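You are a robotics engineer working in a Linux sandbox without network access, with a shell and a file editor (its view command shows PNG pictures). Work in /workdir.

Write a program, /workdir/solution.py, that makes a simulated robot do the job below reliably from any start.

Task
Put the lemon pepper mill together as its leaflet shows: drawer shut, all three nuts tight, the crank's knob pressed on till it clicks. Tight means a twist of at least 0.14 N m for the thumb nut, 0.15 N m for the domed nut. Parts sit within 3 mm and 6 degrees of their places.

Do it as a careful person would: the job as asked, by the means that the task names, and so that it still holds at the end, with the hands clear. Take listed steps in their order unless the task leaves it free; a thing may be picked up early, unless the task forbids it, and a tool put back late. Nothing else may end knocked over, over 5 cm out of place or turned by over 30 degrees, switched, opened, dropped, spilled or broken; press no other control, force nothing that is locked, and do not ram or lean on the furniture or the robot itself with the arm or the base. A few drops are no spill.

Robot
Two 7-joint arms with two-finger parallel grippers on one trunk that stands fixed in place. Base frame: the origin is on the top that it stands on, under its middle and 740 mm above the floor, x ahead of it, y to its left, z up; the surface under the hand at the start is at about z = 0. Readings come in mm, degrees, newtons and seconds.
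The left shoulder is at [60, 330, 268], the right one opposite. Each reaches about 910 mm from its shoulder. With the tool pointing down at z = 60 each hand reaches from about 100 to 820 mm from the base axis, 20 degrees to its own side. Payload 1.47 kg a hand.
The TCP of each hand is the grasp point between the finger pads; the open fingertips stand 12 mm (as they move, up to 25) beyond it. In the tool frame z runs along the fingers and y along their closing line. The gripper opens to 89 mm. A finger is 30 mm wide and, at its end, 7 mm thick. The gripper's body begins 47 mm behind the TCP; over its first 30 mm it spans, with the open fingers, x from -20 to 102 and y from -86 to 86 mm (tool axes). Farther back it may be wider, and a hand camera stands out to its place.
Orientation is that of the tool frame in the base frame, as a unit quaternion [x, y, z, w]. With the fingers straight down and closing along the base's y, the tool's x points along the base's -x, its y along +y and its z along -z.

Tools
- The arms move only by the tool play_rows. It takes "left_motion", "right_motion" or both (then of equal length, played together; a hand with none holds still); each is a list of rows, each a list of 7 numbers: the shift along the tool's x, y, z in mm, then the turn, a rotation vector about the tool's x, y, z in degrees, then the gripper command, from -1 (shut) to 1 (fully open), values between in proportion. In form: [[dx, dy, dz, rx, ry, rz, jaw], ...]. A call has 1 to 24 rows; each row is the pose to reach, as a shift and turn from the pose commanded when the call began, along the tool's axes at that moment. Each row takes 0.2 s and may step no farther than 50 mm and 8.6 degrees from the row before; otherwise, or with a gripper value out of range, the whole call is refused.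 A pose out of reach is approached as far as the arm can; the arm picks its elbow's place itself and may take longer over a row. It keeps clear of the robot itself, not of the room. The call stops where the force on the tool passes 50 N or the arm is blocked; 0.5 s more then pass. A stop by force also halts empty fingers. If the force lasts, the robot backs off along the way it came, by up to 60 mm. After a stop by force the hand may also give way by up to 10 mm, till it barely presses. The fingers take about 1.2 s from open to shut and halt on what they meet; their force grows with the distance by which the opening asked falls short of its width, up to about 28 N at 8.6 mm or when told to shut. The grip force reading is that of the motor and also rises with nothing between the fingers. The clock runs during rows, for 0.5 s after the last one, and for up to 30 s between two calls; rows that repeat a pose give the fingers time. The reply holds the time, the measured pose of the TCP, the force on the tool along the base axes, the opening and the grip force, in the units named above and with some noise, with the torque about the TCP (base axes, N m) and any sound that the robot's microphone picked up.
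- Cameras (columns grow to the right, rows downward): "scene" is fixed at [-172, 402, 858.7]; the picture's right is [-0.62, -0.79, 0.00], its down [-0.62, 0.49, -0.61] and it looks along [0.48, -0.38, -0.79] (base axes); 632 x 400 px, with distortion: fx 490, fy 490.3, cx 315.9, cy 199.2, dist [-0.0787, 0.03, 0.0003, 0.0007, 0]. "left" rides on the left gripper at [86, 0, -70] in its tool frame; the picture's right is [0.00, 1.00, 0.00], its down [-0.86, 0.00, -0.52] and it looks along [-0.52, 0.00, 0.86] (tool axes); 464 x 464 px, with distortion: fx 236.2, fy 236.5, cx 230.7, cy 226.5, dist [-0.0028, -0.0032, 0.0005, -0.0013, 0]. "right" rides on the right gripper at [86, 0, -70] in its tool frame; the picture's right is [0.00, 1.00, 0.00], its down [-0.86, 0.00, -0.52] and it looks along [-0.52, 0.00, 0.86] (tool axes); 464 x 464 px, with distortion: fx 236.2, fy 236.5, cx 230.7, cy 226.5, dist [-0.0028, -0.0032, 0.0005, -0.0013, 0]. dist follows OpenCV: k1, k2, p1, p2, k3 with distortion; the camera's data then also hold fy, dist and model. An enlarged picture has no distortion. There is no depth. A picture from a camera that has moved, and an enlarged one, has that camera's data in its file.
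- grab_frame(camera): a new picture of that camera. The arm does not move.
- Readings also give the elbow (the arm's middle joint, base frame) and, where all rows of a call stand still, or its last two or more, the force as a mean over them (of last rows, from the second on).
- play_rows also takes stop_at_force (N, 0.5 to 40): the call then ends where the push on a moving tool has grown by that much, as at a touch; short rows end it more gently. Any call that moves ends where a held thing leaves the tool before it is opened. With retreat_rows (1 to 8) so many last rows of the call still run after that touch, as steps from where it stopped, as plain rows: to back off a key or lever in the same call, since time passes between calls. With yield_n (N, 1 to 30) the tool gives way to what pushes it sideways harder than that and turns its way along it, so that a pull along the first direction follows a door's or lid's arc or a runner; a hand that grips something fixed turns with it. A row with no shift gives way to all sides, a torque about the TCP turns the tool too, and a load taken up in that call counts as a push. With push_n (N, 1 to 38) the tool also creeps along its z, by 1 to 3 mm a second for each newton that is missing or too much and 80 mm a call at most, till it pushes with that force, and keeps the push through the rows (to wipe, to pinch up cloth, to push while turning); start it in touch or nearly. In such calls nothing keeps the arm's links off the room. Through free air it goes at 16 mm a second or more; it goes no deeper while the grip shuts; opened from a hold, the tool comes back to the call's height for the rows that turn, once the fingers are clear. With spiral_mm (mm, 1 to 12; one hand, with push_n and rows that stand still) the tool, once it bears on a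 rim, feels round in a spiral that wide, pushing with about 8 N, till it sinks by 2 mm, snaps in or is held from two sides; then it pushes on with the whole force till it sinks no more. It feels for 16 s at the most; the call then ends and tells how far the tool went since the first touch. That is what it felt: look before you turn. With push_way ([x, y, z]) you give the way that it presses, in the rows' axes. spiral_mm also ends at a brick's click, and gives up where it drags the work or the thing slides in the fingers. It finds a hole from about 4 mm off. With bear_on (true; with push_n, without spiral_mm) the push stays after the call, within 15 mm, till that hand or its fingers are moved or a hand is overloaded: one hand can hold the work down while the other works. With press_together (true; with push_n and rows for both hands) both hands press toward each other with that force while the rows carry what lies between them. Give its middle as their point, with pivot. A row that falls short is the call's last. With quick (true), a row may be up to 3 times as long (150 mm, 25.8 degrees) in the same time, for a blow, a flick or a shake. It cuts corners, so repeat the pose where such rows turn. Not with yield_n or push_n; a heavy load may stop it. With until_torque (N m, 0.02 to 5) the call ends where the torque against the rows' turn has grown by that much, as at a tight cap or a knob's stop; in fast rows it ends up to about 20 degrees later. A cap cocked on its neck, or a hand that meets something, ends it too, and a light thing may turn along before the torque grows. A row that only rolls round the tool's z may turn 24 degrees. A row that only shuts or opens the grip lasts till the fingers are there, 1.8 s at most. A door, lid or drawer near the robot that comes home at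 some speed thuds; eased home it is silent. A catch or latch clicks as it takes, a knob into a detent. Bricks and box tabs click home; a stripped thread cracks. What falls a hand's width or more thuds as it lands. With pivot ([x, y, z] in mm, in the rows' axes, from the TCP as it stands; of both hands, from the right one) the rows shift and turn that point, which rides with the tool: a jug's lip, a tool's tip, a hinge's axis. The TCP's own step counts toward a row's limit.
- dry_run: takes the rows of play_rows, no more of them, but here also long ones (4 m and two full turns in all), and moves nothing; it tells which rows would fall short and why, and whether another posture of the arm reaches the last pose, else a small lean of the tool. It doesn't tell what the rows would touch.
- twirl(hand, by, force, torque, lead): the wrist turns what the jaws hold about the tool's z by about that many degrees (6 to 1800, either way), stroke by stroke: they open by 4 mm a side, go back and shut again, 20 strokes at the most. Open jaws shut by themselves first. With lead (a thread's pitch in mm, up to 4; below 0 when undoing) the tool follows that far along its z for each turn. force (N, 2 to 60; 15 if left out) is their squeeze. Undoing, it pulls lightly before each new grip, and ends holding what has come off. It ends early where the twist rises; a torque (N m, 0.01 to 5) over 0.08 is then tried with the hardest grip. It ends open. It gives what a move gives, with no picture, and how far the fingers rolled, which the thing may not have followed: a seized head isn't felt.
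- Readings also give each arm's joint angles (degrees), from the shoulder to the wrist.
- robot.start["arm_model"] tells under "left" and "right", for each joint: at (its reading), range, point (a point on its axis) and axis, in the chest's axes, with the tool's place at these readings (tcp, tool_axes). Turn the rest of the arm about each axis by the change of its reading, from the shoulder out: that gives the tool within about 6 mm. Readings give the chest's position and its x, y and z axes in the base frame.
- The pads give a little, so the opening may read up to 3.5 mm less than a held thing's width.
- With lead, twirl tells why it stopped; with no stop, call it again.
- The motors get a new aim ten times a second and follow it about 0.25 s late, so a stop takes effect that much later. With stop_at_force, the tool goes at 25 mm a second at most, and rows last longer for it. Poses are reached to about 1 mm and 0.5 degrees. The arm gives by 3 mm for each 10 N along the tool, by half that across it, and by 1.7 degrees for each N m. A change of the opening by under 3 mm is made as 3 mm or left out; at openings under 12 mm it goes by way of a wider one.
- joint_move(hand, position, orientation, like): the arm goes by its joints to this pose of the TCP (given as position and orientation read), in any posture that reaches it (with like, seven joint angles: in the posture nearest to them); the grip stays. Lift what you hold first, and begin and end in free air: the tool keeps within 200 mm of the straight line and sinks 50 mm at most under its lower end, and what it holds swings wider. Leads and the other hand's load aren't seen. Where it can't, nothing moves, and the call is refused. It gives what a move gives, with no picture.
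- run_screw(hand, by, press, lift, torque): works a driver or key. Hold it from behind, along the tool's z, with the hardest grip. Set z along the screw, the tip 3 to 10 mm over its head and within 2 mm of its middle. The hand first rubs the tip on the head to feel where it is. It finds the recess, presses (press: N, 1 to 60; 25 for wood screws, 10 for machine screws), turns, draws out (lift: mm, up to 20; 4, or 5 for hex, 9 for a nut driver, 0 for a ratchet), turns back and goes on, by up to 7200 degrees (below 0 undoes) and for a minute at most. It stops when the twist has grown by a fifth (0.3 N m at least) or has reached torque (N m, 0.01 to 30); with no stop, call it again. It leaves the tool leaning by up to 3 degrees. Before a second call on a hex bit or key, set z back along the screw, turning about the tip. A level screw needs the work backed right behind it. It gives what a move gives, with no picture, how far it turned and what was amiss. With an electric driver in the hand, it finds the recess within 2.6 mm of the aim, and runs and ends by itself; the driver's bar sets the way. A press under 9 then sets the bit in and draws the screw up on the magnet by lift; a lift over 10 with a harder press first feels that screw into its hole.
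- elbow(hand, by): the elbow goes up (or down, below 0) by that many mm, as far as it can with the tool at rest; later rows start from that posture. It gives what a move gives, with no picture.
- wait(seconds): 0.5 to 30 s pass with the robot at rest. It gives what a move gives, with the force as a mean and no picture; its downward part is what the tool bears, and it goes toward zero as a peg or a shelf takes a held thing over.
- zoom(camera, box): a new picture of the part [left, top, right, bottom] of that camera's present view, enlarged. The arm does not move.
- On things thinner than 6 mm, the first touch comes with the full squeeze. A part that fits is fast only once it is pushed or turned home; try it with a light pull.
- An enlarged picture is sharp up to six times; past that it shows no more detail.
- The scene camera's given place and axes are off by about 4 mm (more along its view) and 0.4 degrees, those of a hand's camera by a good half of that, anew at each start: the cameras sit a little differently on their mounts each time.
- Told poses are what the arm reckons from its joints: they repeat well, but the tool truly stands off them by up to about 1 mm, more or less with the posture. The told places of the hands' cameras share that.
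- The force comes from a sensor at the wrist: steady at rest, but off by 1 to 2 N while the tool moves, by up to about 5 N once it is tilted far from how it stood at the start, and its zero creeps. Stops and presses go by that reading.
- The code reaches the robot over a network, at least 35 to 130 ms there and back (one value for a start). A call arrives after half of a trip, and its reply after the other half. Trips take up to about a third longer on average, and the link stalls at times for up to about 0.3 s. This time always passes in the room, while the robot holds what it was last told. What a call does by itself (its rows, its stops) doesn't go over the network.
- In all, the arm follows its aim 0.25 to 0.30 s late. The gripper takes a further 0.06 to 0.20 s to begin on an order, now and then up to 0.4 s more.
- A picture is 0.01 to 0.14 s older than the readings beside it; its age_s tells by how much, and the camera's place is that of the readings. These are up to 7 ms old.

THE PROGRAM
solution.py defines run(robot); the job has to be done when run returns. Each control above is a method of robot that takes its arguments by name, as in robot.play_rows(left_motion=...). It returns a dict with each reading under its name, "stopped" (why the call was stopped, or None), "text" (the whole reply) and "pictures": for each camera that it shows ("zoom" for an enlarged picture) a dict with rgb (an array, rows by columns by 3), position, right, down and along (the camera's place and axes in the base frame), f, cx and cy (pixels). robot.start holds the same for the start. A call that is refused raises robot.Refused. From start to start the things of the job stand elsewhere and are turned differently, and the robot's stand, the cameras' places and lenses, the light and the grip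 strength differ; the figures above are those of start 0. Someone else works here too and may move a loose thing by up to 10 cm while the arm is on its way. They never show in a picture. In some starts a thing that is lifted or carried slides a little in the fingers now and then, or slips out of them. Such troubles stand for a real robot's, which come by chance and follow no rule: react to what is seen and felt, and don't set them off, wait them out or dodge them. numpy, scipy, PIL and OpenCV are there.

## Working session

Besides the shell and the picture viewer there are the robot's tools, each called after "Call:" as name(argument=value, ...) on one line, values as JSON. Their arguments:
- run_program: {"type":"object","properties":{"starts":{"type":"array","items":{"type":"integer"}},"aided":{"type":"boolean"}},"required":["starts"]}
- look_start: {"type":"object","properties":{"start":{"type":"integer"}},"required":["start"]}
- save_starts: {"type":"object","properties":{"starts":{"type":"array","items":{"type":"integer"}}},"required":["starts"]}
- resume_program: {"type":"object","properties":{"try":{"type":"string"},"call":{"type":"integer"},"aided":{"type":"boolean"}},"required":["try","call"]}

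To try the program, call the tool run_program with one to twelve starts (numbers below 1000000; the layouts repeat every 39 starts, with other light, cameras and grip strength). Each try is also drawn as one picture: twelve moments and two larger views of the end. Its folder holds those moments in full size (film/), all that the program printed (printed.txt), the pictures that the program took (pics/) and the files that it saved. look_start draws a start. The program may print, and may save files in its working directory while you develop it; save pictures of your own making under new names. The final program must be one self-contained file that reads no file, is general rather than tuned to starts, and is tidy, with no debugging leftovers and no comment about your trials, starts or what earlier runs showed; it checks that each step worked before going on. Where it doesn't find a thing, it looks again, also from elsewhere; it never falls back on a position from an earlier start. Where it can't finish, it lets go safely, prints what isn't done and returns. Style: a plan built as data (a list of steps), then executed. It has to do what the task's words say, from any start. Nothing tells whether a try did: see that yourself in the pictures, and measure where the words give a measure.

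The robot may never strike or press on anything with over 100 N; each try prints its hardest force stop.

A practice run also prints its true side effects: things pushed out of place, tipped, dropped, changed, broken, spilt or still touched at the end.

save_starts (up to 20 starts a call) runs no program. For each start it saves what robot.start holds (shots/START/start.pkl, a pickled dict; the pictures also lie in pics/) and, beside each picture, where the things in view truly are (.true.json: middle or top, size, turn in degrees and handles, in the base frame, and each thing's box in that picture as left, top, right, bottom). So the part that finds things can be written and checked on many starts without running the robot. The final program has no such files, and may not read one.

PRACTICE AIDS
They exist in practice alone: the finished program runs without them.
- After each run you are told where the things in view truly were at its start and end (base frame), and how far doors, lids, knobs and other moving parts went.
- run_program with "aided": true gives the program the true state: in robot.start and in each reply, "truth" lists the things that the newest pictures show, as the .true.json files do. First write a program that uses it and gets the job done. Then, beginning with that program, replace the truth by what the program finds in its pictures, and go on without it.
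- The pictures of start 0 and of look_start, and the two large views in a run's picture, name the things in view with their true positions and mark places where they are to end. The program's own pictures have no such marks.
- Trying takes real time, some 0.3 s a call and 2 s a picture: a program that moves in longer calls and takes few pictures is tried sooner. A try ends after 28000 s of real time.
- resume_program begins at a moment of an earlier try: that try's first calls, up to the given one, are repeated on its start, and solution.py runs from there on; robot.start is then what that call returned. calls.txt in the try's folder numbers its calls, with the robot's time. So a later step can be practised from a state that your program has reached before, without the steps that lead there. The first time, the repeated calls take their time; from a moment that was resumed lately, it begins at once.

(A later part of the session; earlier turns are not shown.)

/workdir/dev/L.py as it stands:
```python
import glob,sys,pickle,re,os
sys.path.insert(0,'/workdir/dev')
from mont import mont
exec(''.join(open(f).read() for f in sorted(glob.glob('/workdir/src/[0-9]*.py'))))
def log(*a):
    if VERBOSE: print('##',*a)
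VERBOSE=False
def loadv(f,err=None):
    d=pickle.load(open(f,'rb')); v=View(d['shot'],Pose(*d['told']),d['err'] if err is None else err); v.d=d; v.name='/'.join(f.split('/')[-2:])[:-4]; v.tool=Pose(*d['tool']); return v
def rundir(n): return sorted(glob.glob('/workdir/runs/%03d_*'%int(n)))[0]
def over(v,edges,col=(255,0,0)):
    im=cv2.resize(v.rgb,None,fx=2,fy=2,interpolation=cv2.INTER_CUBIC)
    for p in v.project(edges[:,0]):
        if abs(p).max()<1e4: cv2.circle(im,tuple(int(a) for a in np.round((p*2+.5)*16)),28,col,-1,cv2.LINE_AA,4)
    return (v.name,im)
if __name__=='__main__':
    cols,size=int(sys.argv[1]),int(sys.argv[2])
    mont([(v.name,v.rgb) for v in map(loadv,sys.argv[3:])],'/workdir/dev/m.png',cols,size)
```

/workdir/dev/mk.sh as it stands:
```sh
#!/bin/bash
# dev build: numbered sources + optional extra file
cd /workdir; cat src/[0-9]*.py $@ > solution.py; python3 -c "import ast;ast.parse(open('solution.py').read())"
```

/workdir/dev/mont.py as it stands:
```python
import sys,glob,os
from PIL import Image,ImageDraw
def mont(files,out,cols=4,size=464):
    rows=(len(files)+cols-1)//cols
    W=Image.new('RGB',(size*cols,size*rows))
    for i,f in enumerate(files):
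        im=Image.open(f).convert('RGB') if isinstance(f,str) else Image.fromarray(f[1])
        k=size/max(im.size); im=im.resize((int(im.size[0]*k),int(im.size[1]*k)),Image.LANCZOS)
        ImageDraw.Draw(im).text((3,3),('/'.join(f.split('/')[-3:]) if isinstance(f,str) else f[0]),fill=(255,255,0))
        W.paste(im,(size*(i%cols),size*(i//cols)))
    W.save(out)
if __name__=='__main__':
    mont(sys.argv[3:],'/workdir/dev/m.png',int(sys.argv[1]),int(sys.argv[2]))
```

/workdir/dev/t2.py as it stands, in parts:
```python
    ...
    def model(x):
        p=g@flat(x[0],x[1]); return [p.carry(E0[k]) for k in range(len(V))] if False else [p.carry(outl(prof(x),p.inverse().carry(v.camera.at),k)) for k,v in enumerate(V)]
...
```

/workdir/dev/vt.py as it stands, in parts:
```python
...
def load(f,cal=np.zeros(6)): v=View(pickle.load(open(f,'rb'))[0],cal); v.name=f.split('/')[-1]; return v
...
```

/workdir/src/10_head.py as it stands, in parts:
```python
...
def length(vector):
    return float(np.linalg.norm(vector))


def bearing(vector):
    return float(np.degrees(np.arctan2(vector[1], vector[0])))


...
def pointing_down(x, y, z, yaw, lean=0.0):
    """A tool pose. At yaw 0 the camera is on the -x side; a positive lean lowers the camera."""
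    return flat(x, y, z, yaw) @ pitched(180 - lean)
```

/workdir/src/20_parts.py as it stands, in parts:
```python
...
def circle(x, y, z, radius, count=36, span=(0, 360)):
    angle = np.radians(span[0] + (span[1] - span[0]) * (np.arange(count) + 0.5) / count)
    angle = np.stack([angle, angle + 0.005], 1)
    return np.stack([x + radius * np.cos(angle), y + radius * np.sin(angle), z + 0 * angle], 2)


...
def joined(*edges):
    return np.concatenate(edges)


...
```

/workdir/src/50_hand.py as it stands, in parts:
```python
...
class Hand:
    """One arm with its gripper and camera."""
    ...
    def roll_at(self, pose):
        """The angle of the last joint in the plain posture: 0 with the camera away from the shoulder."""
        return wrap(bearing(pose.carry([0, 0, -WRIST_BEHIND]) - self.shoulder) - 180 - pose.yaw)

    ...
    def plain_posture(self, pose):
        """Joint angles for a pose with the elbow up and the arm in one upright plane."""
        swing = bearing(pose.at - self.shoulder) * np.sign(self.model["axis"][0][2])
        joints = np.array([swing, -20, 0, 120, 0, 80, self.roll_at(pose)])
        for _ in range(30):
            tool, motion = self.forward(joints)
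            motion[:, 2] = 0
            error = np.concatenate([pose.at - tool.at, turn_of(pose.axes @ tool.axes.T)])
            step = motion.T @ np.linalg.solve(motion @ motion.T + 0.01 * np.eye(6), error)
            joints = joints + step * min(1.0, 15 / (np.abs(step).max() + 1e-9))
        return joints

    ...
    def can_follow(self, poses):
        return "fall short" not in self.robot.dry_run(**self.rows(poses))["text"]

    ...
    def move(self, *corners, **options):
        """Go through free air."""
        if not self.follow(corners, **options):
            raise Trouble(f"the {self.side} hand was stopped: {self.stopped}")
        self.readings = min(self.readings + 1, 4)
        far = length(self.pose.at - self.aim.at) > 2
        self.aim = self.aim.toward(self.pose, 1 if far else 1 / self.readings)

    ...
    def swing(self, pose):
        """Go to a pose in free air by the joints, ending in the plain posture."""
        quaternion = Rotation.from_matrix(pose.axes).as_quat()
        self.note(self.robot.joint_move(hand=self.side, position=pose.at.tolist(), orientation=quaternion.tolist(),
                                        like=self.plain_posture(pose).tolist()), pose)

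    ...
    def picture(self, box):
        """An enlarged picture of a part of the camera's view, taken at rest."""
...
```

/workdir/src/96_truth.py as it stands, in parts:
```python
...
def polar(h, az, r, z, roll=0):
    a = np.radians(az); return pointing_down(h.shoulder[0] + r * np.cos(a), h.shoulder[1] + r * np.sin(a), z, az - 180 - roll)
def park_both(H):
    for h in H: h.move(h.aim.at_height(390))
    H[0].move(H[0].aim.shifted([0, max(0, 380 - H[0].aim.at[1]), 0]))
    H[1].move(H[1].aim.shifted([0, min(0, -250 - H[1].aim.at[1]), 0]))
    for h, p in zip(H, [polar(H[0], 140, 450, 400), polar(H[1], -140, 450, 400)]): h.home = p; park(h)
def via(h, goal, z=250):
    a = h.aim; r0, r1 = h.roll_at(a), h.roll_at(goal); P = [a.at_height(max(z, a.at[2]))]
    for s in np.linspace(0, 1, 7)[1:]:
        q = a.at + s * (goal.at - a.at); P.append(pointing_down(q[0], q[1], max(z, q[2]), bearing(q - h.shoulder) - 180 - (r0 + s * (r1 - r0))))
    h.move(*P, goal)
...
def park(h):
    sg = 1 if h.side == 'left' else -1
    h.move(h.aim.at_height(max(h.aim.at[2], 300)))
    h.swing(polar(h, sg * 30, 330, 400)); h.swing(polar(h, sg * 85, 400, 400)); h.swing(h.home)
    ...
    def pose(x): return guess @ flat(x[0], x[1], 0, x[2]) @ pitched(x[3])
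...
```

View /workdir/dev/m.png

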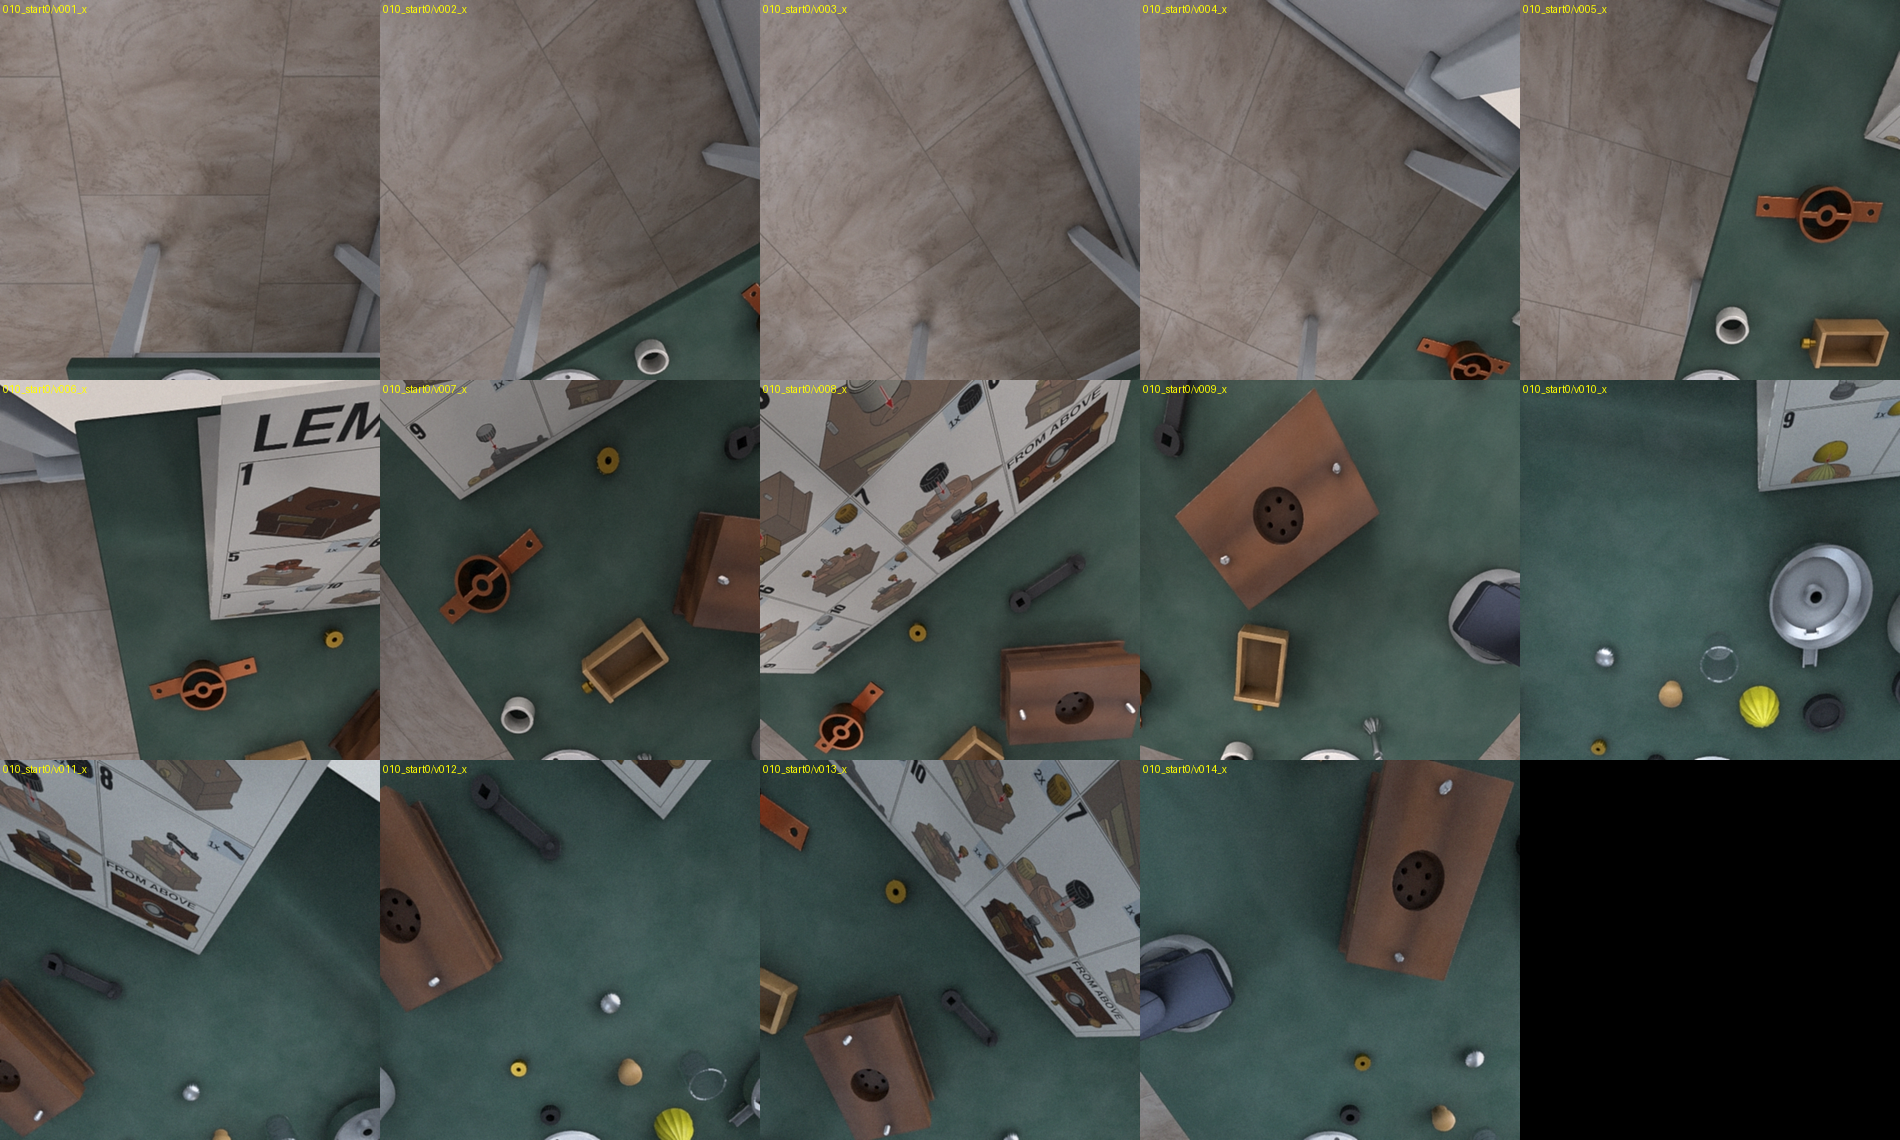

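```bash
cd /workdir && python3 - <<'E'
import re
p='src/50_hand.py'; s=open(p).read()
s=s.replace('''        swing = bearing(pose.at - self.shoulder) * np.sign(self.model["axis"][0][2])
        joints = np.array([swing, -20, 0, 120, 0, 80, self.roll_at(pose)])''','''        sense = np.sign(self.model["axis"][0][2])
        joints = np.array([sense * bearing(pose.at - self.shoulder), -20, 0, 120, 0, 80, sense * self.roll_at(pose)])''')
open(p,'w').write(s)
E
cat > src/x_survey.py <<'E'
def run(robot):
    H=[Hand(robot,'left'),Hand(robot,'right')]; park_both(H)
    for h,S in zip(H,([(100,330),(60,300),(55,540),(28,470),(15,300),(-5,440),(-25,300),(-35,470),(-68,290)],[(-10,310),(20,450),(35,300),(45,500),(75,290)])):
        sg = 1 if h.side == 'left' else -1
        h.swing(polar(h, sg * 80, 380, 400)); h.swing(polar(h,*S[0],380))
        for az,r in S:
            q=polar(h,az,r,350); mid=polar(h,(az+bearing(h.aim.at-h.shoulder))/2,(r+length((h.aim.at-h.shoulder)[:2]))/2,350)
            if not h.can_follow([mid,q]): print('no',h.side,az,r); continue
            h.move(mid,q); h.picture([91,0,371,280])
        if h.side=='right' and 'start62' in __import__('os').getcwd():
            for x,y,yaw,t in ((230,-40,180,[0,0,60]),(150,150,-90+45,[60,330,100])):
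                via(h,pointing_down(x,y,150,yaw)); h.picture([0,0,440,440])
        park(h)
E
dev/mk.sh src/x_survey.py
```

```text
(no output)
```

Call:
run_program(starts=[62,66,47,46,42,45,75,48,51,58,63,77], aided=true)

```text
start 62: the program ran to its end; ended at 107 s after 86 calls; force stops 0; side effects: none; picture: runs/030_start62/film.png
truly, at the start (base frame, mm): mill box middle [342.0, -38.0, 44.0], turned -118.0 degrees; mill drawer middle [171.0, 209.0, 20.0], turned -120.0 degrees; ring burr middle [326.0, 318.0, 14.0], turned -178.0 degrees; burr shaft middle [383.0, 321.0, 46.0], turned 86.0 degrees; copper hopper middle [350.0, 180.0, 18.0], turned 171.0 degrees; setting collar middle [232.0, -221.0, 7.0], turned 105.0 degrees; crank middle [143.0, -18.0, 12.0], turned 158.0 degrees; thumb nut middle [150.0, -321.0, 8.0], turned 111.0 degrees; thumb nut middle [352.0, 99.0, 8.0], turned 169.0 degrees; domed nut middle [286.0, -172.0, 10.0], turned -153.0 degrees; crank knob middle [162.0, -143.0, 17.0], turned -155.0 degrees; leaflet middle [560.0, 112.0, 133.0], turned -90.0 degrees; juice glass middle [300.0, -360.0, 31.0], turned -90.0 degrees
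truly, at the end (base frame, mm): mill box middle [342.0, -38.0, 44.0], turned -118.0 degrees; mill drawer middle [171.0, 209.0, 20.0], turned -120.0 degrees; ring burr middle [326.0, 318.0, 14.0], turned -178.0 degrees; burr shaft middle [383.0, 321.0, 46.0], turned 86.0 degrees; copper hopper middle [350.0, 180.0, 18.0], turned 171.0 degrees; setting collar middle [232.0, -221.0, 7.0], turned 105.0 degrees; crank middle [143.0, -18.0, 12.0], turned 158.0 degrees; thumb nut middle [150.0, -321.0, 8.0], turned 111.0 degrees; thumb nut middle [352.0, 99.0, 8.0], turned 169.0 degrees; domed nut middle [286.0, -172.0, 10.0], turned -153.0 degrees; crank knob middle [162.0, -143.0, 17.0], turned -155.0 degrees

start 66: the program ran to its end; ended at 90 s after 80 calls; force stops 0; side effects: none; picture: runs/030_start66/film.png
truly, at the start (base frame, mm): mill box middle [201.0, 78.0, 44.0], turned 104.0 degrees; mill drawer middle [233.0, 294.0, 20.0], turned -76.0 degrees; ring burr middle [415.0, 300.0, 14.0], turned 158.0 degrees; burr shaft middle [345.0, 319.0, 46.0], turned -69.0 degrees; copper hopper middle [337.0, 58.0, 18.0], turned -93.0 degrees; setting collar middle [150.0, -83.0, 7.0], turned -160.0 degrees; crank middle [378.0, 203.0, 12.0], turned -177.0 degrees; thumb nut middle [60.0, -129.0, 8.0], turned -47.0 degrees; thumb nut middle [465.0, -204.0, 8.0], turned 42.0 degrees; domed nut middle [99.0, -14.0, 10.0], turned 100.0 degrees; crank knob middle [334.0, -117.0, 17.0], turned 73.0 degrees; leaflet middle [588.0, 85.0, 133.0], turned -94.0 degrees; juice glass middle [350.0, -310.0, 31.0], turned -90.0 degrees; large cone middle [260.0, -360.0, 28.0], turned -90.0 degrees
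truly, at the end (base frame, mm): mill box middle [201.0, 78.0, 44.0], turned 104.0 degrees; mill drawer middle [233.0, 294.0, 20.0], turned -76.0 degrees; ring burr middle [415.0, 300.0, 14.0], turned 158.0 degrees; burr shaft middle [345.0, 319.0, 46.0], turned -69.0 degrees; copper hopper middle [337.0, 58.0, 18.0], turned -93.0 degrees; setting collar middle [150.0, -83.0, 7.0], turned -160.0 degrees; crank middle [378.0, 203.0, 12.0], turned -177.0 degrees; thumb nut middle [60.0, -129.0, 8.0], turned -47.0 degrees; thumb nut middle [465.0, -204.0, 8.0], turned 42.0 degrees; domed nut middle [99.0, -14.0, 10.0], turned 100.0 degrees; crank knob middle [334.0, -117.0, 17.0], turned 73.0 degrees

start 47: the program ran to its end; ended at 98 s after 80 calls; force stops 0; side effects: none; picture: runs/030_start47/film.png
truly, at the start (base frame, mm): mill box middle [351.0, 58.0, 44.0], turned 107.0 degrees; mill drawer middle [212.0, 181.0, 20.0], turned 174.0 degrees; ring burr middle [98.0, 74.0, 14.0], turned 122.0 degrees; burr shaft middle [179.0, 358.0, 46.0], turned 118.0 degrees; copper hopper middle [351.0, 245.0, 18.0], turned -85.0 degrees; setting collar middle [127.0, -88.0, 7.0], turned 65.0 degrees; crank middle [354.0, -123.0, 12.0], turned -129.0 degrees; thumb nut middle [31.0, 119.0, 8.0], turned -47.0 degrees; thumb nut middle [273.0, -68.0, 8.0], turned -149.0 degrees; domed nut middle [108.0, 0.0, 10.0], turned -73.0 degrees; crank knob middle [238.0, 6.0, 17.0], turned -61.0 degrees; leaflet middle [559.0, 83.0, 133.0], turned -93.0 degrees; juice glass middle [300.0, -360.0, 31.0], turned -90.0 degrees
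truly, at the end (base frame, mm): mill box middle [351.0, 58.0, 44.0], turned 107.0 degrees; mill drawer middle [212.0, 181.0, 20.0], turned 174.0 degrees; ring burr middle [98.0, 74.0, 14.0], turned 122.0 degrees; burr shaft middle [179.0, 358.0, 46.0], turned 118.0 degrees; copper hopper middle [351.0, 245.0, 18.0], turned -85.0 degrees; setting collar middle [127.0, -88.0, 7.0], turned 65.0 degrees; crank middle [354.0, -123.0, 12.0], turned -129.0 degrees; thumb nut middle [31.0, 119.0, 8.0], turned -47.0 degrees; thumb nut middle [273.0, -68.0, 8.0], turned -149.0 degrees; domed nut middle [108.0, 0.0, 10.0], turned -73.0 degrees; crank knob middle [238.0, 6.0, 17.0], turned -61.0 degrees

start 46: the program ran to its end; ended at 99 s after 80 calls; force stops 0; side effects: none; picture: runs/030_start46/film.png
truly, at the start (base frame, mm): mill box middle [257.0, 496.0, 44.0], turned 107.0 degrees; mill drawer middle [209.0, 708.0, 20.0], turned 125.0 degrees; ring burr middle [73.0, 656.0, 14.0], turned -132.0 degrees; burr shaft middle [452.0, 801.0, 46.0], turned -165.0 degrees; copper hopper middle [393.0, 639.0, 18.0], turned -96.0 degrees; setting collar middle [356.0, 361.0, 7.0], turned -115.0 degrees; crank middle [250.0, 205.0, 12.0], turned 159.0 degrees; thumb nut middle [459.0, 401.0, 8.0], turned -18.0 degrees; thumb nut middle [402.0, 298.0, 8.0], turned 35.0 degrees; domed nut middle [110.0, 435.0, 10.0], turned 170.0 degrees; crank knob middle [400.0, 459.0, 17.0], turned -22.0 degrees; juice glass middle [350.0, 90.0, 31.0], turned -90.0 degrees; spouted juice bowl middle [388.0, -25.0, 20.0], turned -90.0 degrees; large cone middle [260.0, 40.0, 28.0], turned -90.0 degrees; juicer base middle [331.0, -175.0, 54.0], turned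 -90.0 degrees; drip coaster middle [240.0, -50.0, 8.0], turned -90.0 degrees
truly, at the end (base frame, mm): mill box middle [257.0, 496.0, 44.0], turned 107.0 degrees; mill drawer middle [209.0, 708.0, 20.0], turned 125.0 degrees; ring burr middle [73.0, 656.0, 14.0], turned -132.0 degrees; burr shaft middle [452.0, 801.0, 46.0], turned -165.0 degrees; copper hopper middle [393.0, 639.0, 18.0], turned -96.0 degrees; setting collar middle [356.0, 361.0, 7.0], turned -115.0 degrees; crank middle [250.0, 205.0, 12.0], turned 159.0 degrees; thumb nut middle [459.0, 401.0, 8.0], turned -18.0 degrees; thumb nut middle [402.0, 298.0, 8.0], turned 35.0 degrees; domed nut middle [110.0, 435.0, 10.0], turned 170.0 degrees; crank knob middle [400.0, 459.0, 17.0], turned -22.0 degrees

start 42: the program ran to its end; ended at 95 s after 80 calls; force stops 0; side effects: none; picture: runs/030_start42/film.png
truly, at the start (base frame, mm): mill box middle [248.0, 512.0, 44.0], turned 71.0 degrees; mill drawer middle [250.0, 743.0, 20.0], turned 69.0 degrees; ring burr middle [142.0, 654.0, 14.0], turned -119.0 degrees; burr shaft middle [356.0, 381.0, 46.0], turned 156.0 degrees; copper hopper middle [407.0, 611.0, 18.0], turned -72.0 degrees; setting collar middle [439.0, 288.0, 7.0], turned -158.0 degrees; crank middle [428.0, 454.0, 12.0], turned 59.0 degrees; thumb nut middle [277.0, 331.0, 8.0], turned -153.0 degrees; thumb nut middle [374.0, 166.0, 8.0], turned -17.0 degrees; domed nut middle [294.0, 240.0, 10.0], turned -150.0 degrees; crank knob middle [504.0, 288.0, 17.0], turned 153.0 degrees; spouted juice bowl middle [388.0, -25.0, 20.0], turned -90.0 degrees; leaflet middle [597.0, 564.0, 133.0], turned -92.0 degrees; juice glass middle [350.0,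 90.0, 31.0], turned -90.0 degrees; leaflet middle [609.0, -175.0, 133.0], turned -90.0 degrees; juicer base middle [331.0, -175.0, 54.0], turned -90.0 degrees
truly, at the end (base frame, mm): mill box middle [248.0, 512.0, 44.0], turned 71.0 degrees; mill drawer middle [250.0, 743.0, 20.0], turned 69.0 degrees; ring burr middle [142.0, 654.0, 14.0], turned -119.0 degrees; burr shaft middle [356.0, 381.0, 46.0], turned 156.0 degrees; copper hopper middle [407.0, 611.0, 18.0], turned -72.0 degrees; setting collar middle [439.0, 288.0, 7.0], turned -158.0 degrees; crank middle [428.0, 454.0, 12.0], turned 59.0 degrees; thumb nut middle [277.0, 331.0, 8.0], turned -153.0 degrees; thumb nut middle [374.0, 166.0, 8.0], turned -17.0 degrees; domed nut middle [294.0, 240.0, 10.0], turned -150.0 degrees; crank knob middle [504.0, 288.0, 17.0], turned 153.0 degrees

start 45: the program ran to its end; ended at 101 s after 80 calls; force stops 0; side effects: none; picture: runs/030_start45/film.png
truly, at the start (base frame, mm): mill box middle [392.0, 175.0, 44.0], turned 93.0 degrees; mill drawer middle [159.0, 448.0, 20.0], turned 132.0 degrees; ring burr middle [312.0, 386.0, 14.0], turned 46.0 degrees; burr shaft middle [329.0, 508.0, 46.0], turned 63.0 degrees; copper hopper middle [567.0, 446.0, 18.0], turned -30.0 degrees; setting collar middle [457.0, 47.0, 7.0], turned 66.0 degrees; crank middle [283.0, 221.0, 12.0], turned 98.0 degrees; thumb nut middle [153.0, 265.0, 8.0], turned 9.0 degrees; thumb nut middle [221.0, -72.0, 8.0], turned 177.0 degrees; domed nut middle [376.0, -93.0, 10.0], turned -94.0 degrees; crank knob middle [361.0, 49.0, 17.0], turned -76.0 degrees; leaflet middle [613.0, 144.0, 133.0], turned -89.0 degrees; juice glass middle [350.0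, -210.0, 31.0], turned -90.0 degrees
truly, at the end (base frame, mm): mill box middle [392.0, 175.0, 44.0], turned 93.0 degrees; mill drawer middle [159.0, 448.0, 20.0], turned 132.0 degrees; ring burr middle [312.0, 386.0, 14.0], turned 46.0 degrees; burr shaft middle [329.0, 508.0, 46.0], turned 63.0 degrees; copper hopper middle [567.0, 446.0, 18.0], turned -30.0 degrees; setting collar middle [457.0, 47.0, 7.0], turned 66.0 degrees; crank middle [283.0, 221.0, 12.0], turned 98.0 degrees; thumb nut middle [153.0, 265.0, 8.0], turned 9.0 degrees; thumb nut middle [221.0, -72.0, 8.0], turned 177.0 degrees; domed nut middle [376.0, -93.0, 10.0], turned -94.0 degrees; crank knob middle [361.0, 49.0, 17.0], turned -76.0 degrees

start 75: the program ran to its end; ended at 98 s after 80 calls; force stops 0; side effects: none; picture: runs/030_start75/film.png
truly, at the start (base frame, mm): mill box middle [357.0, 103.0, 44.0], turned -85.0 degrees; mill drawer middle [205.0, 303.0, 20.0], turned -25.0 degrees; ring burr middle [317.0, 291.0, 14.0], turned -169.0 degrees; burr shaft middle [472.0, 316.0, 46.0], turned -35.0 degrees; copper hopper middle [213.0, 67.0, 18.0], turned 68.0 degrees; setting collar middle [181.0, -120.0, 7.0], turned 110.0 degrees; crank middle [264.0, -163.0, 12.0], turned -60.0 degrees; thumb nut middle [428.0, -42.0, 8.0], turned 114.0 degrees; thumb nut middle [350.0, -244.0, 8.0], turned 107.0 degrees; domed nut middle [334.0, -48.0, 10.0], turned -125.0 degrees; crank knob middle [502.0, -169.0, 17.0], turned -54.0 degrees; leaflet middle [619.0, 77.0, 133.0], turned -90.0 degrees; juice glass middle [350.0, -310.0, 31.0], turned -90.0 degrees; large cone middle [260.0, -360.0, 28.0], turned -90.0 degrees; spouted juice bowl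 middle [388.0, -425.0, 20.0], turned -90.0 degrees
truly, at the end (base frame, mm): mill box middle [357.0, 103.0, 44.0], turned -85.0 degrees; mill drawer middle [205.0, 303.0, 20.0], turned -25.0 degrees; ring burr middle [317.0, 291.0, 14.0], turned -169.0 degrees; burr shaft middle [472.0, 316.0, 46.0], turned -35.0 degrees; copper hopper middle [213.0, 67.0, 18.0], turned 68.0 degrees; setting collar middle [181.0, -120.0, 7.0], turned 110.0 degrees; crank middle [264.0, -163.0, 12.0], turned -60.0 degrees; thumb nut middle [428.0, -42.0, 8.0], turned 114.0 degrees; thumb nut middle [350.0, -244.0, 8.0], turned 107.0 degrees; domed nut middle [334.0, -48.0, 10.0], turned -125.0 degrees; crank knob middle [502.0, -169.0, 17.0], turned -54.0 degrees

start 48: the program ran to its end; ended at 98 s after 80 calls; force stops 0; side effects: none; picture: runs/030_start48/film.png
truly, at the start (base frame, mm): mill box middle [328.0, 101.0, 44.0], turned 105.0 degrees; mill drawer middle [159.0, -77.0, 20.0], turned 30.0 degrees; ring burr middle [68.0, 203.0, 14.0], turned -159.0 degrees; burr shaft middle [169.0, 333.0, 46.0], turned -71.0 degrees; copper hopper middle [309.0, 348.0, 18.0], turned -100.0 degrees; setting collar middle [200.0, 73.0, 7.0], turned -96.0 degrees; crank middle [109.0, 84.0, 12.0], turned 69.0 degrees; thumb nut middle [253.0, -55.0, 8.0], turned -8.0 degrees; thumb nut middle [71.0, -146.0, 8.0], turned 149.0 degrees; domed nut middle [277.0, -186.0, 10.0], turned 64.0 degrees; crank knob middle [377.0, -109.0, 17.0], turned -156.0 degrees; leaflet middle [559.0, 100.0, 133.0], turned -90.0 degrees; juice glass middle [300.0, -310.0, 31.0], turned -90.0 degrees
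truly, at the end (base frame, mm): mill box middle [328.0, 101.0, 44.0], turned 105.0 degrees; mill drawer middle [159.0, -77.0, 20.0], turned 30.0 degrees; ring burr middle [68.0, 203.0, 14.0], turned -159.0 degrees; burr shaft middle [169.0, 333.0, 46.0], turned -71.0 degrees; copper hopper middle [309.0, 348.0, 18.0], turned -100.0 degrees; setting collar middle [200.0, 73.0, 7.0], turned -96.0 degrees; crank middle [109.0, 84.0, 12.0], turned 69.0 degrees; thumb nut middle [253.0, -55.0, 8.0], turned -8.0 degrees; thumb nut middle [71.0, -146.0, 8.0], turned 149.0 degrees; domed nut middle [277.0, -186.0, 10.0], turned 64.0 degrees; crank knob middle [377.0, -109.0, 17.0], turned -156.0 degrees

start 51: the program ran to its end; ended at 95 s after 80 calls; force stops 0; side effects: none; picture: runs/030_start51/film.png
truly, at the start (base frame, mm): mill box middle [347.0, -5.0, 44.0], turned -171.0 degrees; mill drawer middle [145.0, 89.0, 20.0], turned -93.0 degrees; ring burr middle [380.0, 157.0, 14.0], turned 151.0 degrees; burr shaft middle [303.0, 102.0, 46.0], turned 2.0 degrees; copper hopper middle [283.0, 256.0, 18.0], turned -104.0 degrees; setting collar middle [8.0, -196.0, 7.0], turned 110.0 degrees; crank middle [77.0, -107.0, 12.0], turned 171.0 degrees; thumb nut middle [277.0, -206.0, 8.0], turned 159.0 degrees; thumb nut middle [239.0, -113.0, 8.0], turned 58.0 degrees; domed nut middle [181.0, -160.0, 10.0], turned 25.0 degrees; crank knob middle [178.0, -22.0, 17.0], turned -117.0 degrees; leaflet middle [563.0, 33.0, 133.0], turned -90.0 degrees; juice glass middle [300.0, -360.0, 31.0], turned -90.0 degrees; large cone middle [210.0, -410.0, 28.0], turned -90.0 degrees
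truly, at the end (base frame, mm): mill box middle [347.0, -5.0, 44.0], turned -171.0 degrees; mill drawer middle [145.0, 89.0, 20.0], turned -93.0 degrees; ring burr middle [380.0, 157.0, 14.0], turned 151.0 degrees; burr shaft middle [303.0, 102.0, 46.0], turned 2.0 degrees; copper hopper middle [283.0, 256.0, 18.0], turned -104.0 degrees; setting collar middle [8.0, -196.0, 7.0], turned 110.0 degrees; crank middle [77.0, -107.0, 12.0], turned 171.0 degrees; thumb nut middle [277.0, -206.0, 8.0], turned 159.0 degrees; thumb nut middle [239.0, -113.0, 8.0], turned 58.0 degrees; domed nut middle [181.0, -160.0, 10.0], turned 25.0 degrees; crank knob middle [178.0, -22.0, 17.0], turned -117.0 degrees

start 58: the program ran to its end; ended at 102 s after 80 calls; force stops 0; side effects: none; picture: runs/030_start58/film.png
truly, at the start (base frame, mm): mill box middle [335.0, -168.0, 44.0], turned 24.0 degrees; mill drawer middle [244.0, 207.0, 20.0], turned -149.0 degrees; ring burr middle [195.0, 310.0, 14.0], turned -9.0 degrees; burr shaft middle [267.0, -12.0, 46.0], turned -65.0 degrees; copper hopper middle [412.0, 182.0, 18.0], turned 95.0 degrees; setting collar middle [112.0, -89.0, 7.0], turned -72.0 degrees; crank middle [121.0, 85.0, 12.0], turned -162.0 degrees; thumb nut middle [226.0, -349.0, 8.0], turned 163.0 degrees; thumb nut middle [178.0, -17.0, 8.0], turned 51.0 degrees; domed nut middle [165.0, -83.0, 10.0], turned 7.0 degrees; crank knob middle [286.0, 54.0, 17.0], turned -104.0 degrees; leaflet middle [562.0, 57.0, 133.0], turned -90.0 degrees; juice glass middle [300.0, -360.0, 31.0], turned -90.0 degrees
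truly, at the end (base frame, mm): mill box middle [335.0, -168.0, 44.0], turned 24.0 degrees; mill drawer middle [244.0, 207.0, 20.0], turned -149.0 degrees; ring burr middle [195.0, 310.0, 14.0], turned -9.0 degrees; burr shaft middle [267.0, -12.0, 46.0], turned -65.0 degrees; copper hopper middle [412.0, 182.0, 18.0], turned 95.0 degrees; setting collar middle [112.0, -89.0, 7.0], turned -72.0 degrees; crank middle [121.0, 85.0, 12.0], turned -162.0 degrees; thumb nut middle [226.0, -349.0, 8.0], turned 163.0 degrees; thumb nut middle [178.0, -17.0, 8.0], turned 51.0 degrees; domed nut middle [165.0, -83.0, 10.0], turned 7.0 degrees; crank knob middle [286.0, 54.0, 17.0], turned -104.0 degrees

start 63: the program ran to its end; ended at 98 s after 80 calls; force stops 0; side effects: none; picture: runs/030_start63/film.png
truly, at the start (base frame, mm): mill box middle [349.0, 385.0, 44.0], turned -72.0 degrees; mill drawer middle [157.0, 567.0, 20.0], turned 16.0 degrees; burr shaft middle [347.0, 516.0, 46.0], turned -139.0 degrees; copper hopper middle [403.0, 659.0, 18.0], turned 24.0 degrees; setting collar middle [124.0, 51.0, 7.0], turned -19.0 degrees; crank middle [341.0, 118.0, 12.0], turned 141.0 degrees; thumb nut middle [263.0, 168.0, 8.0], turned 150.0 degrees; thumb nut middle [121.0, 196.0, 8.0], turned 27.0 degrees; domed nut middle [343.0, 235.0, 10.0], turned 106.0 degrees; crank knob middle [213.0, 284.0, 17.0], turned -122.0 degrees; juice glass middle [300.0, -60.0, 31.0], turned -90.0 degrees; leaflet middle [543.0, 369.0, 133.0], turned -92.0 degrees; spouted juice bowl middle [338.0, -175.0, 20.0], turned -90.0 degrees; large cone middle [210.0, -110.0, 28.0], turned -90.0 degrees
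truly, at the end (base frame, mm): mill box middle [349.0, 385.0, 44.0], turned -72.0 degrees; mill drawer middle [157.0, 567.0, 20.0], turned 16.0 degrees; burr shaft middle [347.0, 516.0, 46.0], turned -139.0 degrees; copper hopper middle [403.0, 659.0, 18.0], turned 24.0 degrees; setting collar middle [124.0, 51.0, 7.0], turned -19.0 degrees; crank middle [341.0, 118.0, 12.0], turned 141.0 degrees; thumb nut middle [263.0, 168.0, 8.0], turned 150.0 degrees; thumb nut middle [121.0, 196.0, 8.0], turned 27.0 degrees; domed nut middle [343.0, 235.0, 10.0], turned 106.0 degrees; crank knob middle [213.0, 284.0, 17.0], turned -122.0 degrees

start 77: the program ran to its end; ended at 93 s after 80 calls; force stops 0; side effects: none; picture: runs/030_start77/film.png
truly, at the start (base frame, mm): mill box middle [345.0, 400.0, 44.0], turned -90.0 degrees; mill drawer middle [154.0, 598.0, 20.0], turned -106.0 degrees; ring burr middle [187.0, 480.0, 14.0], turned 80.0 degrees; burr shaft middle [243.0, 416.0, 46.0], turned -149.0 degrees; copper hopper middle [386.0, 590.0, 18.0], turned -172.0 degrees; setting collar middle [236.0, 354.0, 7.0], turned -73.0 degrees; crank middle [270.0, 120.0, 12.0], turned 153.0 degrees; thumb nut middle [362.0, 266.0, 8.0], turned 57.0 degrees; thumb nut middle [242.0, 259.0, 8.0], turned 174.0 degrees; domed nut middle [132.0, 409.0, 10.0], turned 168.0 degrees; crank knob middle [452.0, 343.0, 17.0], turned 43.0 degrees; juice glass middle [350.0, -10.0, 31.0], turned -90.0 degrees; spouted juice bowl middle [388.0, -125.0, 20.0], turned -90.0 degrees; large cone middle [260.0, -60.0, 28.0], turned -90.0 degrees; leaflet middle [609.0, 405.0, 133.0], turned -89.0 degrees; drip coaster middle [240.0, -150.0, 8.0], turned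 -90.0 degrees
truly, at the end (base frame, mm): mill box middle [345.0, 400.0, 44.0], turned -90.0 degrees; mill drawer middle [154.0, 598.0, 20.0], turned -106.0 degrees; ring burr middle [187.0, 480.0, 14.0], turned 80.0 degrees; burr shaft middle [243.0, 416.0, 46.0], turned -149.0 degrees; copper hopper middle [386.0, 590.0, 18.0], turned -172.0 degrees; setting collar middle [236.0, 354.0, 7.0], turned -73.0 degrees; crank middle [270.0, 120.0, 12.0], turned 153.0 degrees; thumb nut middle [362.0, 266.0, 8.0], turned 57.0 degrees; thumb nut middle [242.0, 259.0, 8.0], turned 174.0 degrees; domed nut middle [132.0, 409.0, 10.0], turned 168.0 degrees; crank knob middle [452.0, 343.0, 17.0], turned 43.0 degrees
```

```bash
cd /workdir && python3 dev/L.py 4 470 runs/030_start62/v01[0456]*.pkl runs/030_start47/v009*.pkl runs/030_start47/v014*.pkl runs/030_start51/v014*.pkl runs/030_start46/v001*.pkl && python3 -c "
import pickle
d=pickle.load(open('runs/030_start62/v001_x.pkl','rb')); print(d['shot']['rgb'].shape, d['shot']['f'], d['truth'])"; du -sh runs; df -h . | tail -1
```

```text
(464, 464, 3) 387.6 [{'name': 'mill box', 'centre': [342.0, -38.0, 44.0], 'size': [156.0, 108.0, 88.0], 'yaw': -118.0, 'tilt': 0, 'foot_top_z': [0.0, 88.0]}, {'name': 'mill drawer', 'centre': [171.0, 209.0, 20.0], 'size': [58.0, 110.0, 39.0], 'yaw': -120.0, 'tilt': 0, 'foot_top_z': [0.0, 39.0]}, {'name': 'ring burr', 'centre': [326.0, 318.0, 14.0], 'size': [44.0, 44.0, 28.0], 'yaw': -178.0, 'tilt': 0, 'foot_top_z': [0.0, 28.0]}, {'name': 'burr shaft', 'centre': [383.0, 321.0, 46.0], 'size': [30.0, 30.0, 93.0], 'yaw': 86.0, 'tilt': 0, 'foot_top_z': [0.0, 93.0]}, {'name': 'copper hopper', 'centre': [350.0, 180.0, 18.0], 'size': [146.0, 59.0, 36.0], 'yaw': 171.0, 'tilt': 0, 'foot_top_z':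 [0.0, 36.0]}, {'name': 'setting collar', 'centre': [232.0, -221.0, 7.0], 'size': [30.0, 30.0, 14.0], 'yaw': 105.0, 'tilt': 0, 'foot_top_z': [0.0, 14.0]}, {'name': 'crank', 'centre': [143.0, -18.0, 12.0], 'size': [94.0, 24.0, 23.0], 'yaw': 158.0, 'tilt': 0, 'foot_top_z': [0.0, 23.0]}, {'name': 'thumb nut', 'centre': [150.0, -321.0, 8.0], 'size': [22.0, 22.0, 16.0], 'yaw': 111.0, 'tilt': 0, 'foot_top_z': [0.0, 16.0]}, {'name': 'thumb nut', 'centre': [352.0, 99.0, 8.0], 'size': [22.0, 22.0, 16.0], 'yaw': 169.0, 'tilt': 0, 'foot_top_z': [0.0, 16.0]}, {'name': 'domed nut', 'centre': [286.0, -172.0, 10.0], 'size': [24.0, 24.0, 20.0], 'yaw': -153.0, 'tilt': 0, 'foot_top_z': [0.0, 20.0]}, {'name': 'crank knob', 'centre': [162.0, -143.0, 17.0], 'size': [30.0, 30.0, 33.0], 'yaw': -155.0, 'tilt': 0, 'foot_top_z': [0.0, 33.0]}]
611M	runs
/dev/vda        252G  2.1G   80G   3% /
```

View /workdir/dev/m.png

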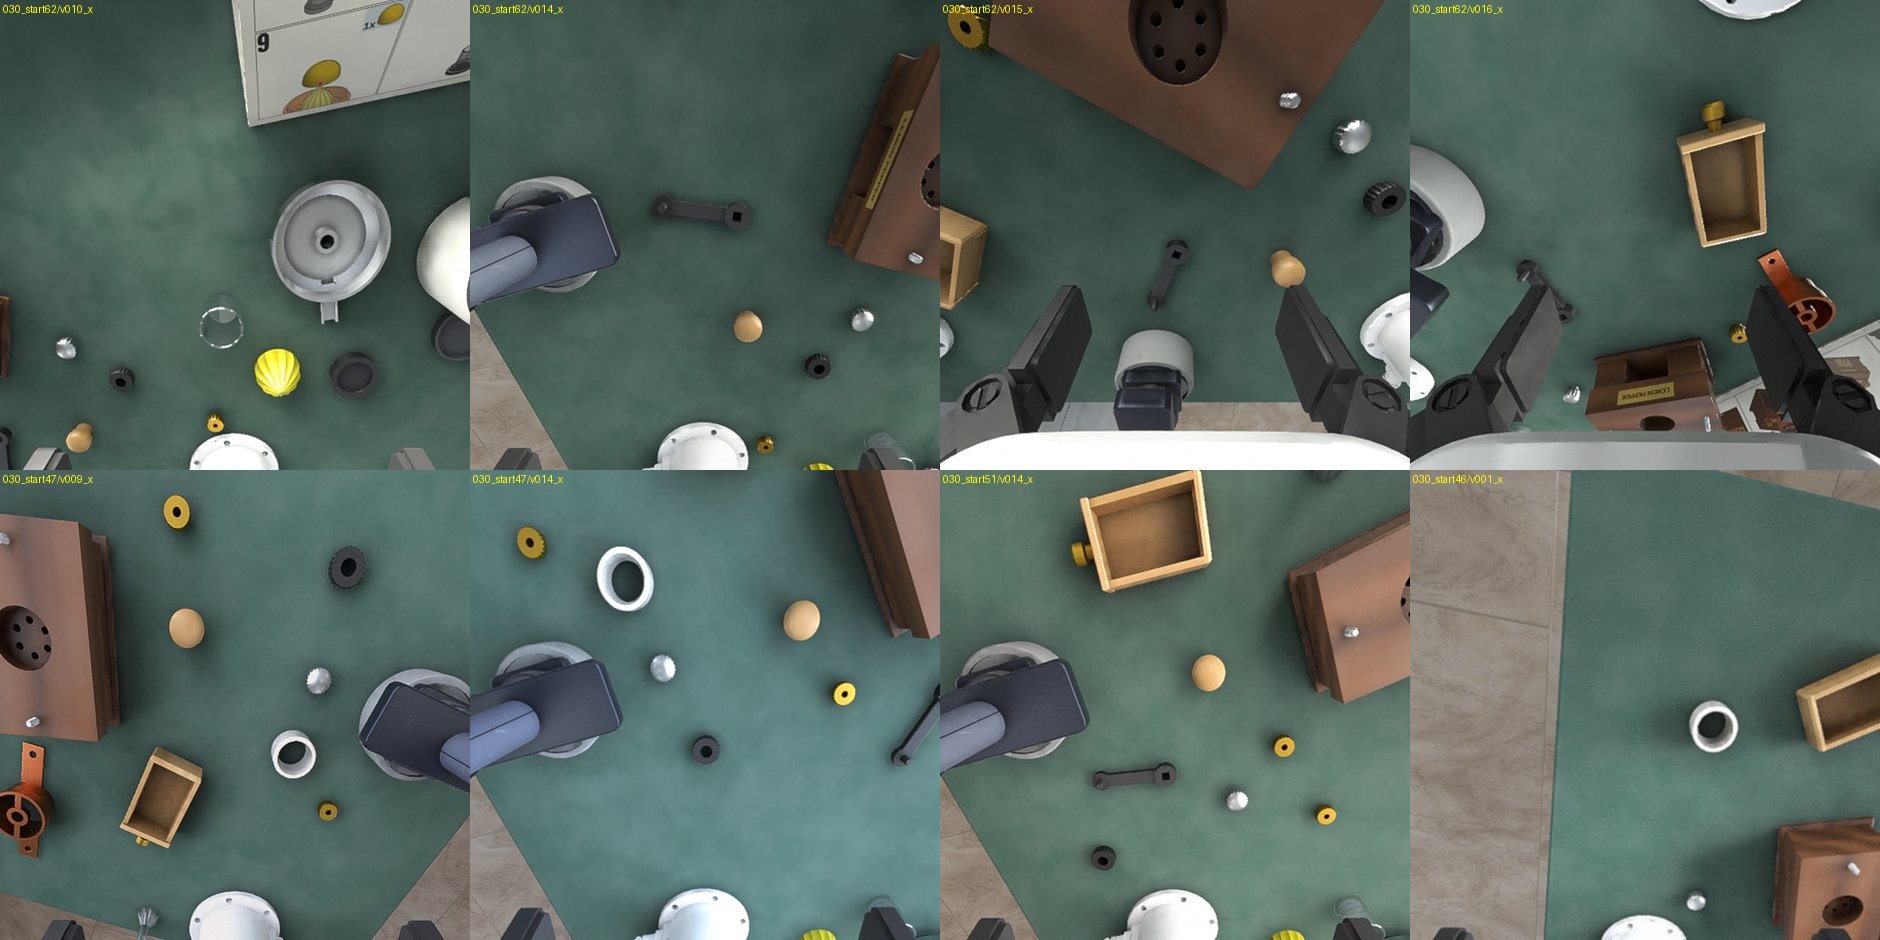

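```bash
cd /workdir && cat > dev/t3.py <<'E'
from L import *
a=loadv('/workdir/runs/030_start47/v014_x.pkl'); b=loadv('/workdir/runs/030_start47/v009_x.pkl'); c=loadv('/workdir/runs/030_start62/v015_x.pkl'); d=loadv('/workdir/runs/030_start62/v016_x.pkl'); e=loadv('/workdir/runs/030_start62/v010_x.pkl')
def ray(v,p):
    p=np.array(p)*464/470; r=v.camera.axes@np.append((p-v.middle)/v.focal,1); return v.camera.at,r/length(r)
def tri(*rs):
    A=sum(np.eye(3)-np.outer(r,r) for o,r in rs); x=np.linalg.solve(A,sum((np.eye(3)-np.outer(r,r))@o for o,r in rs)); return x,[length(np.cross(x-o,r)) for o,r in rs]
print(tri(ray(a,(135,191)),ray(b,(360,272)))); print(tri(ray(a,(152,252)),ray(b,(398,212))))
E=joined(circle(0,0,0,56),circle(0,0,45,56),circle(0,0,130,46),circle(-40,0,200,20),circle(60,330,8,66),circle(60,-330,8,66),circle(60,330,60,50),circle(60,-330,60,50))
mont([over(v,E) for v in (a,b,c,d,e)],'/workdir/dev/m.png',3,620)
E
cd dev && python3 t3.py
```

```text
(array([ 87.09,  22.66, 134.12]), [1.3261840080129488, 1.326184008012944])
(array([ 77.95, -21.23, 114.78]), [2.7213512540283173, 2.7213512540282805])
```

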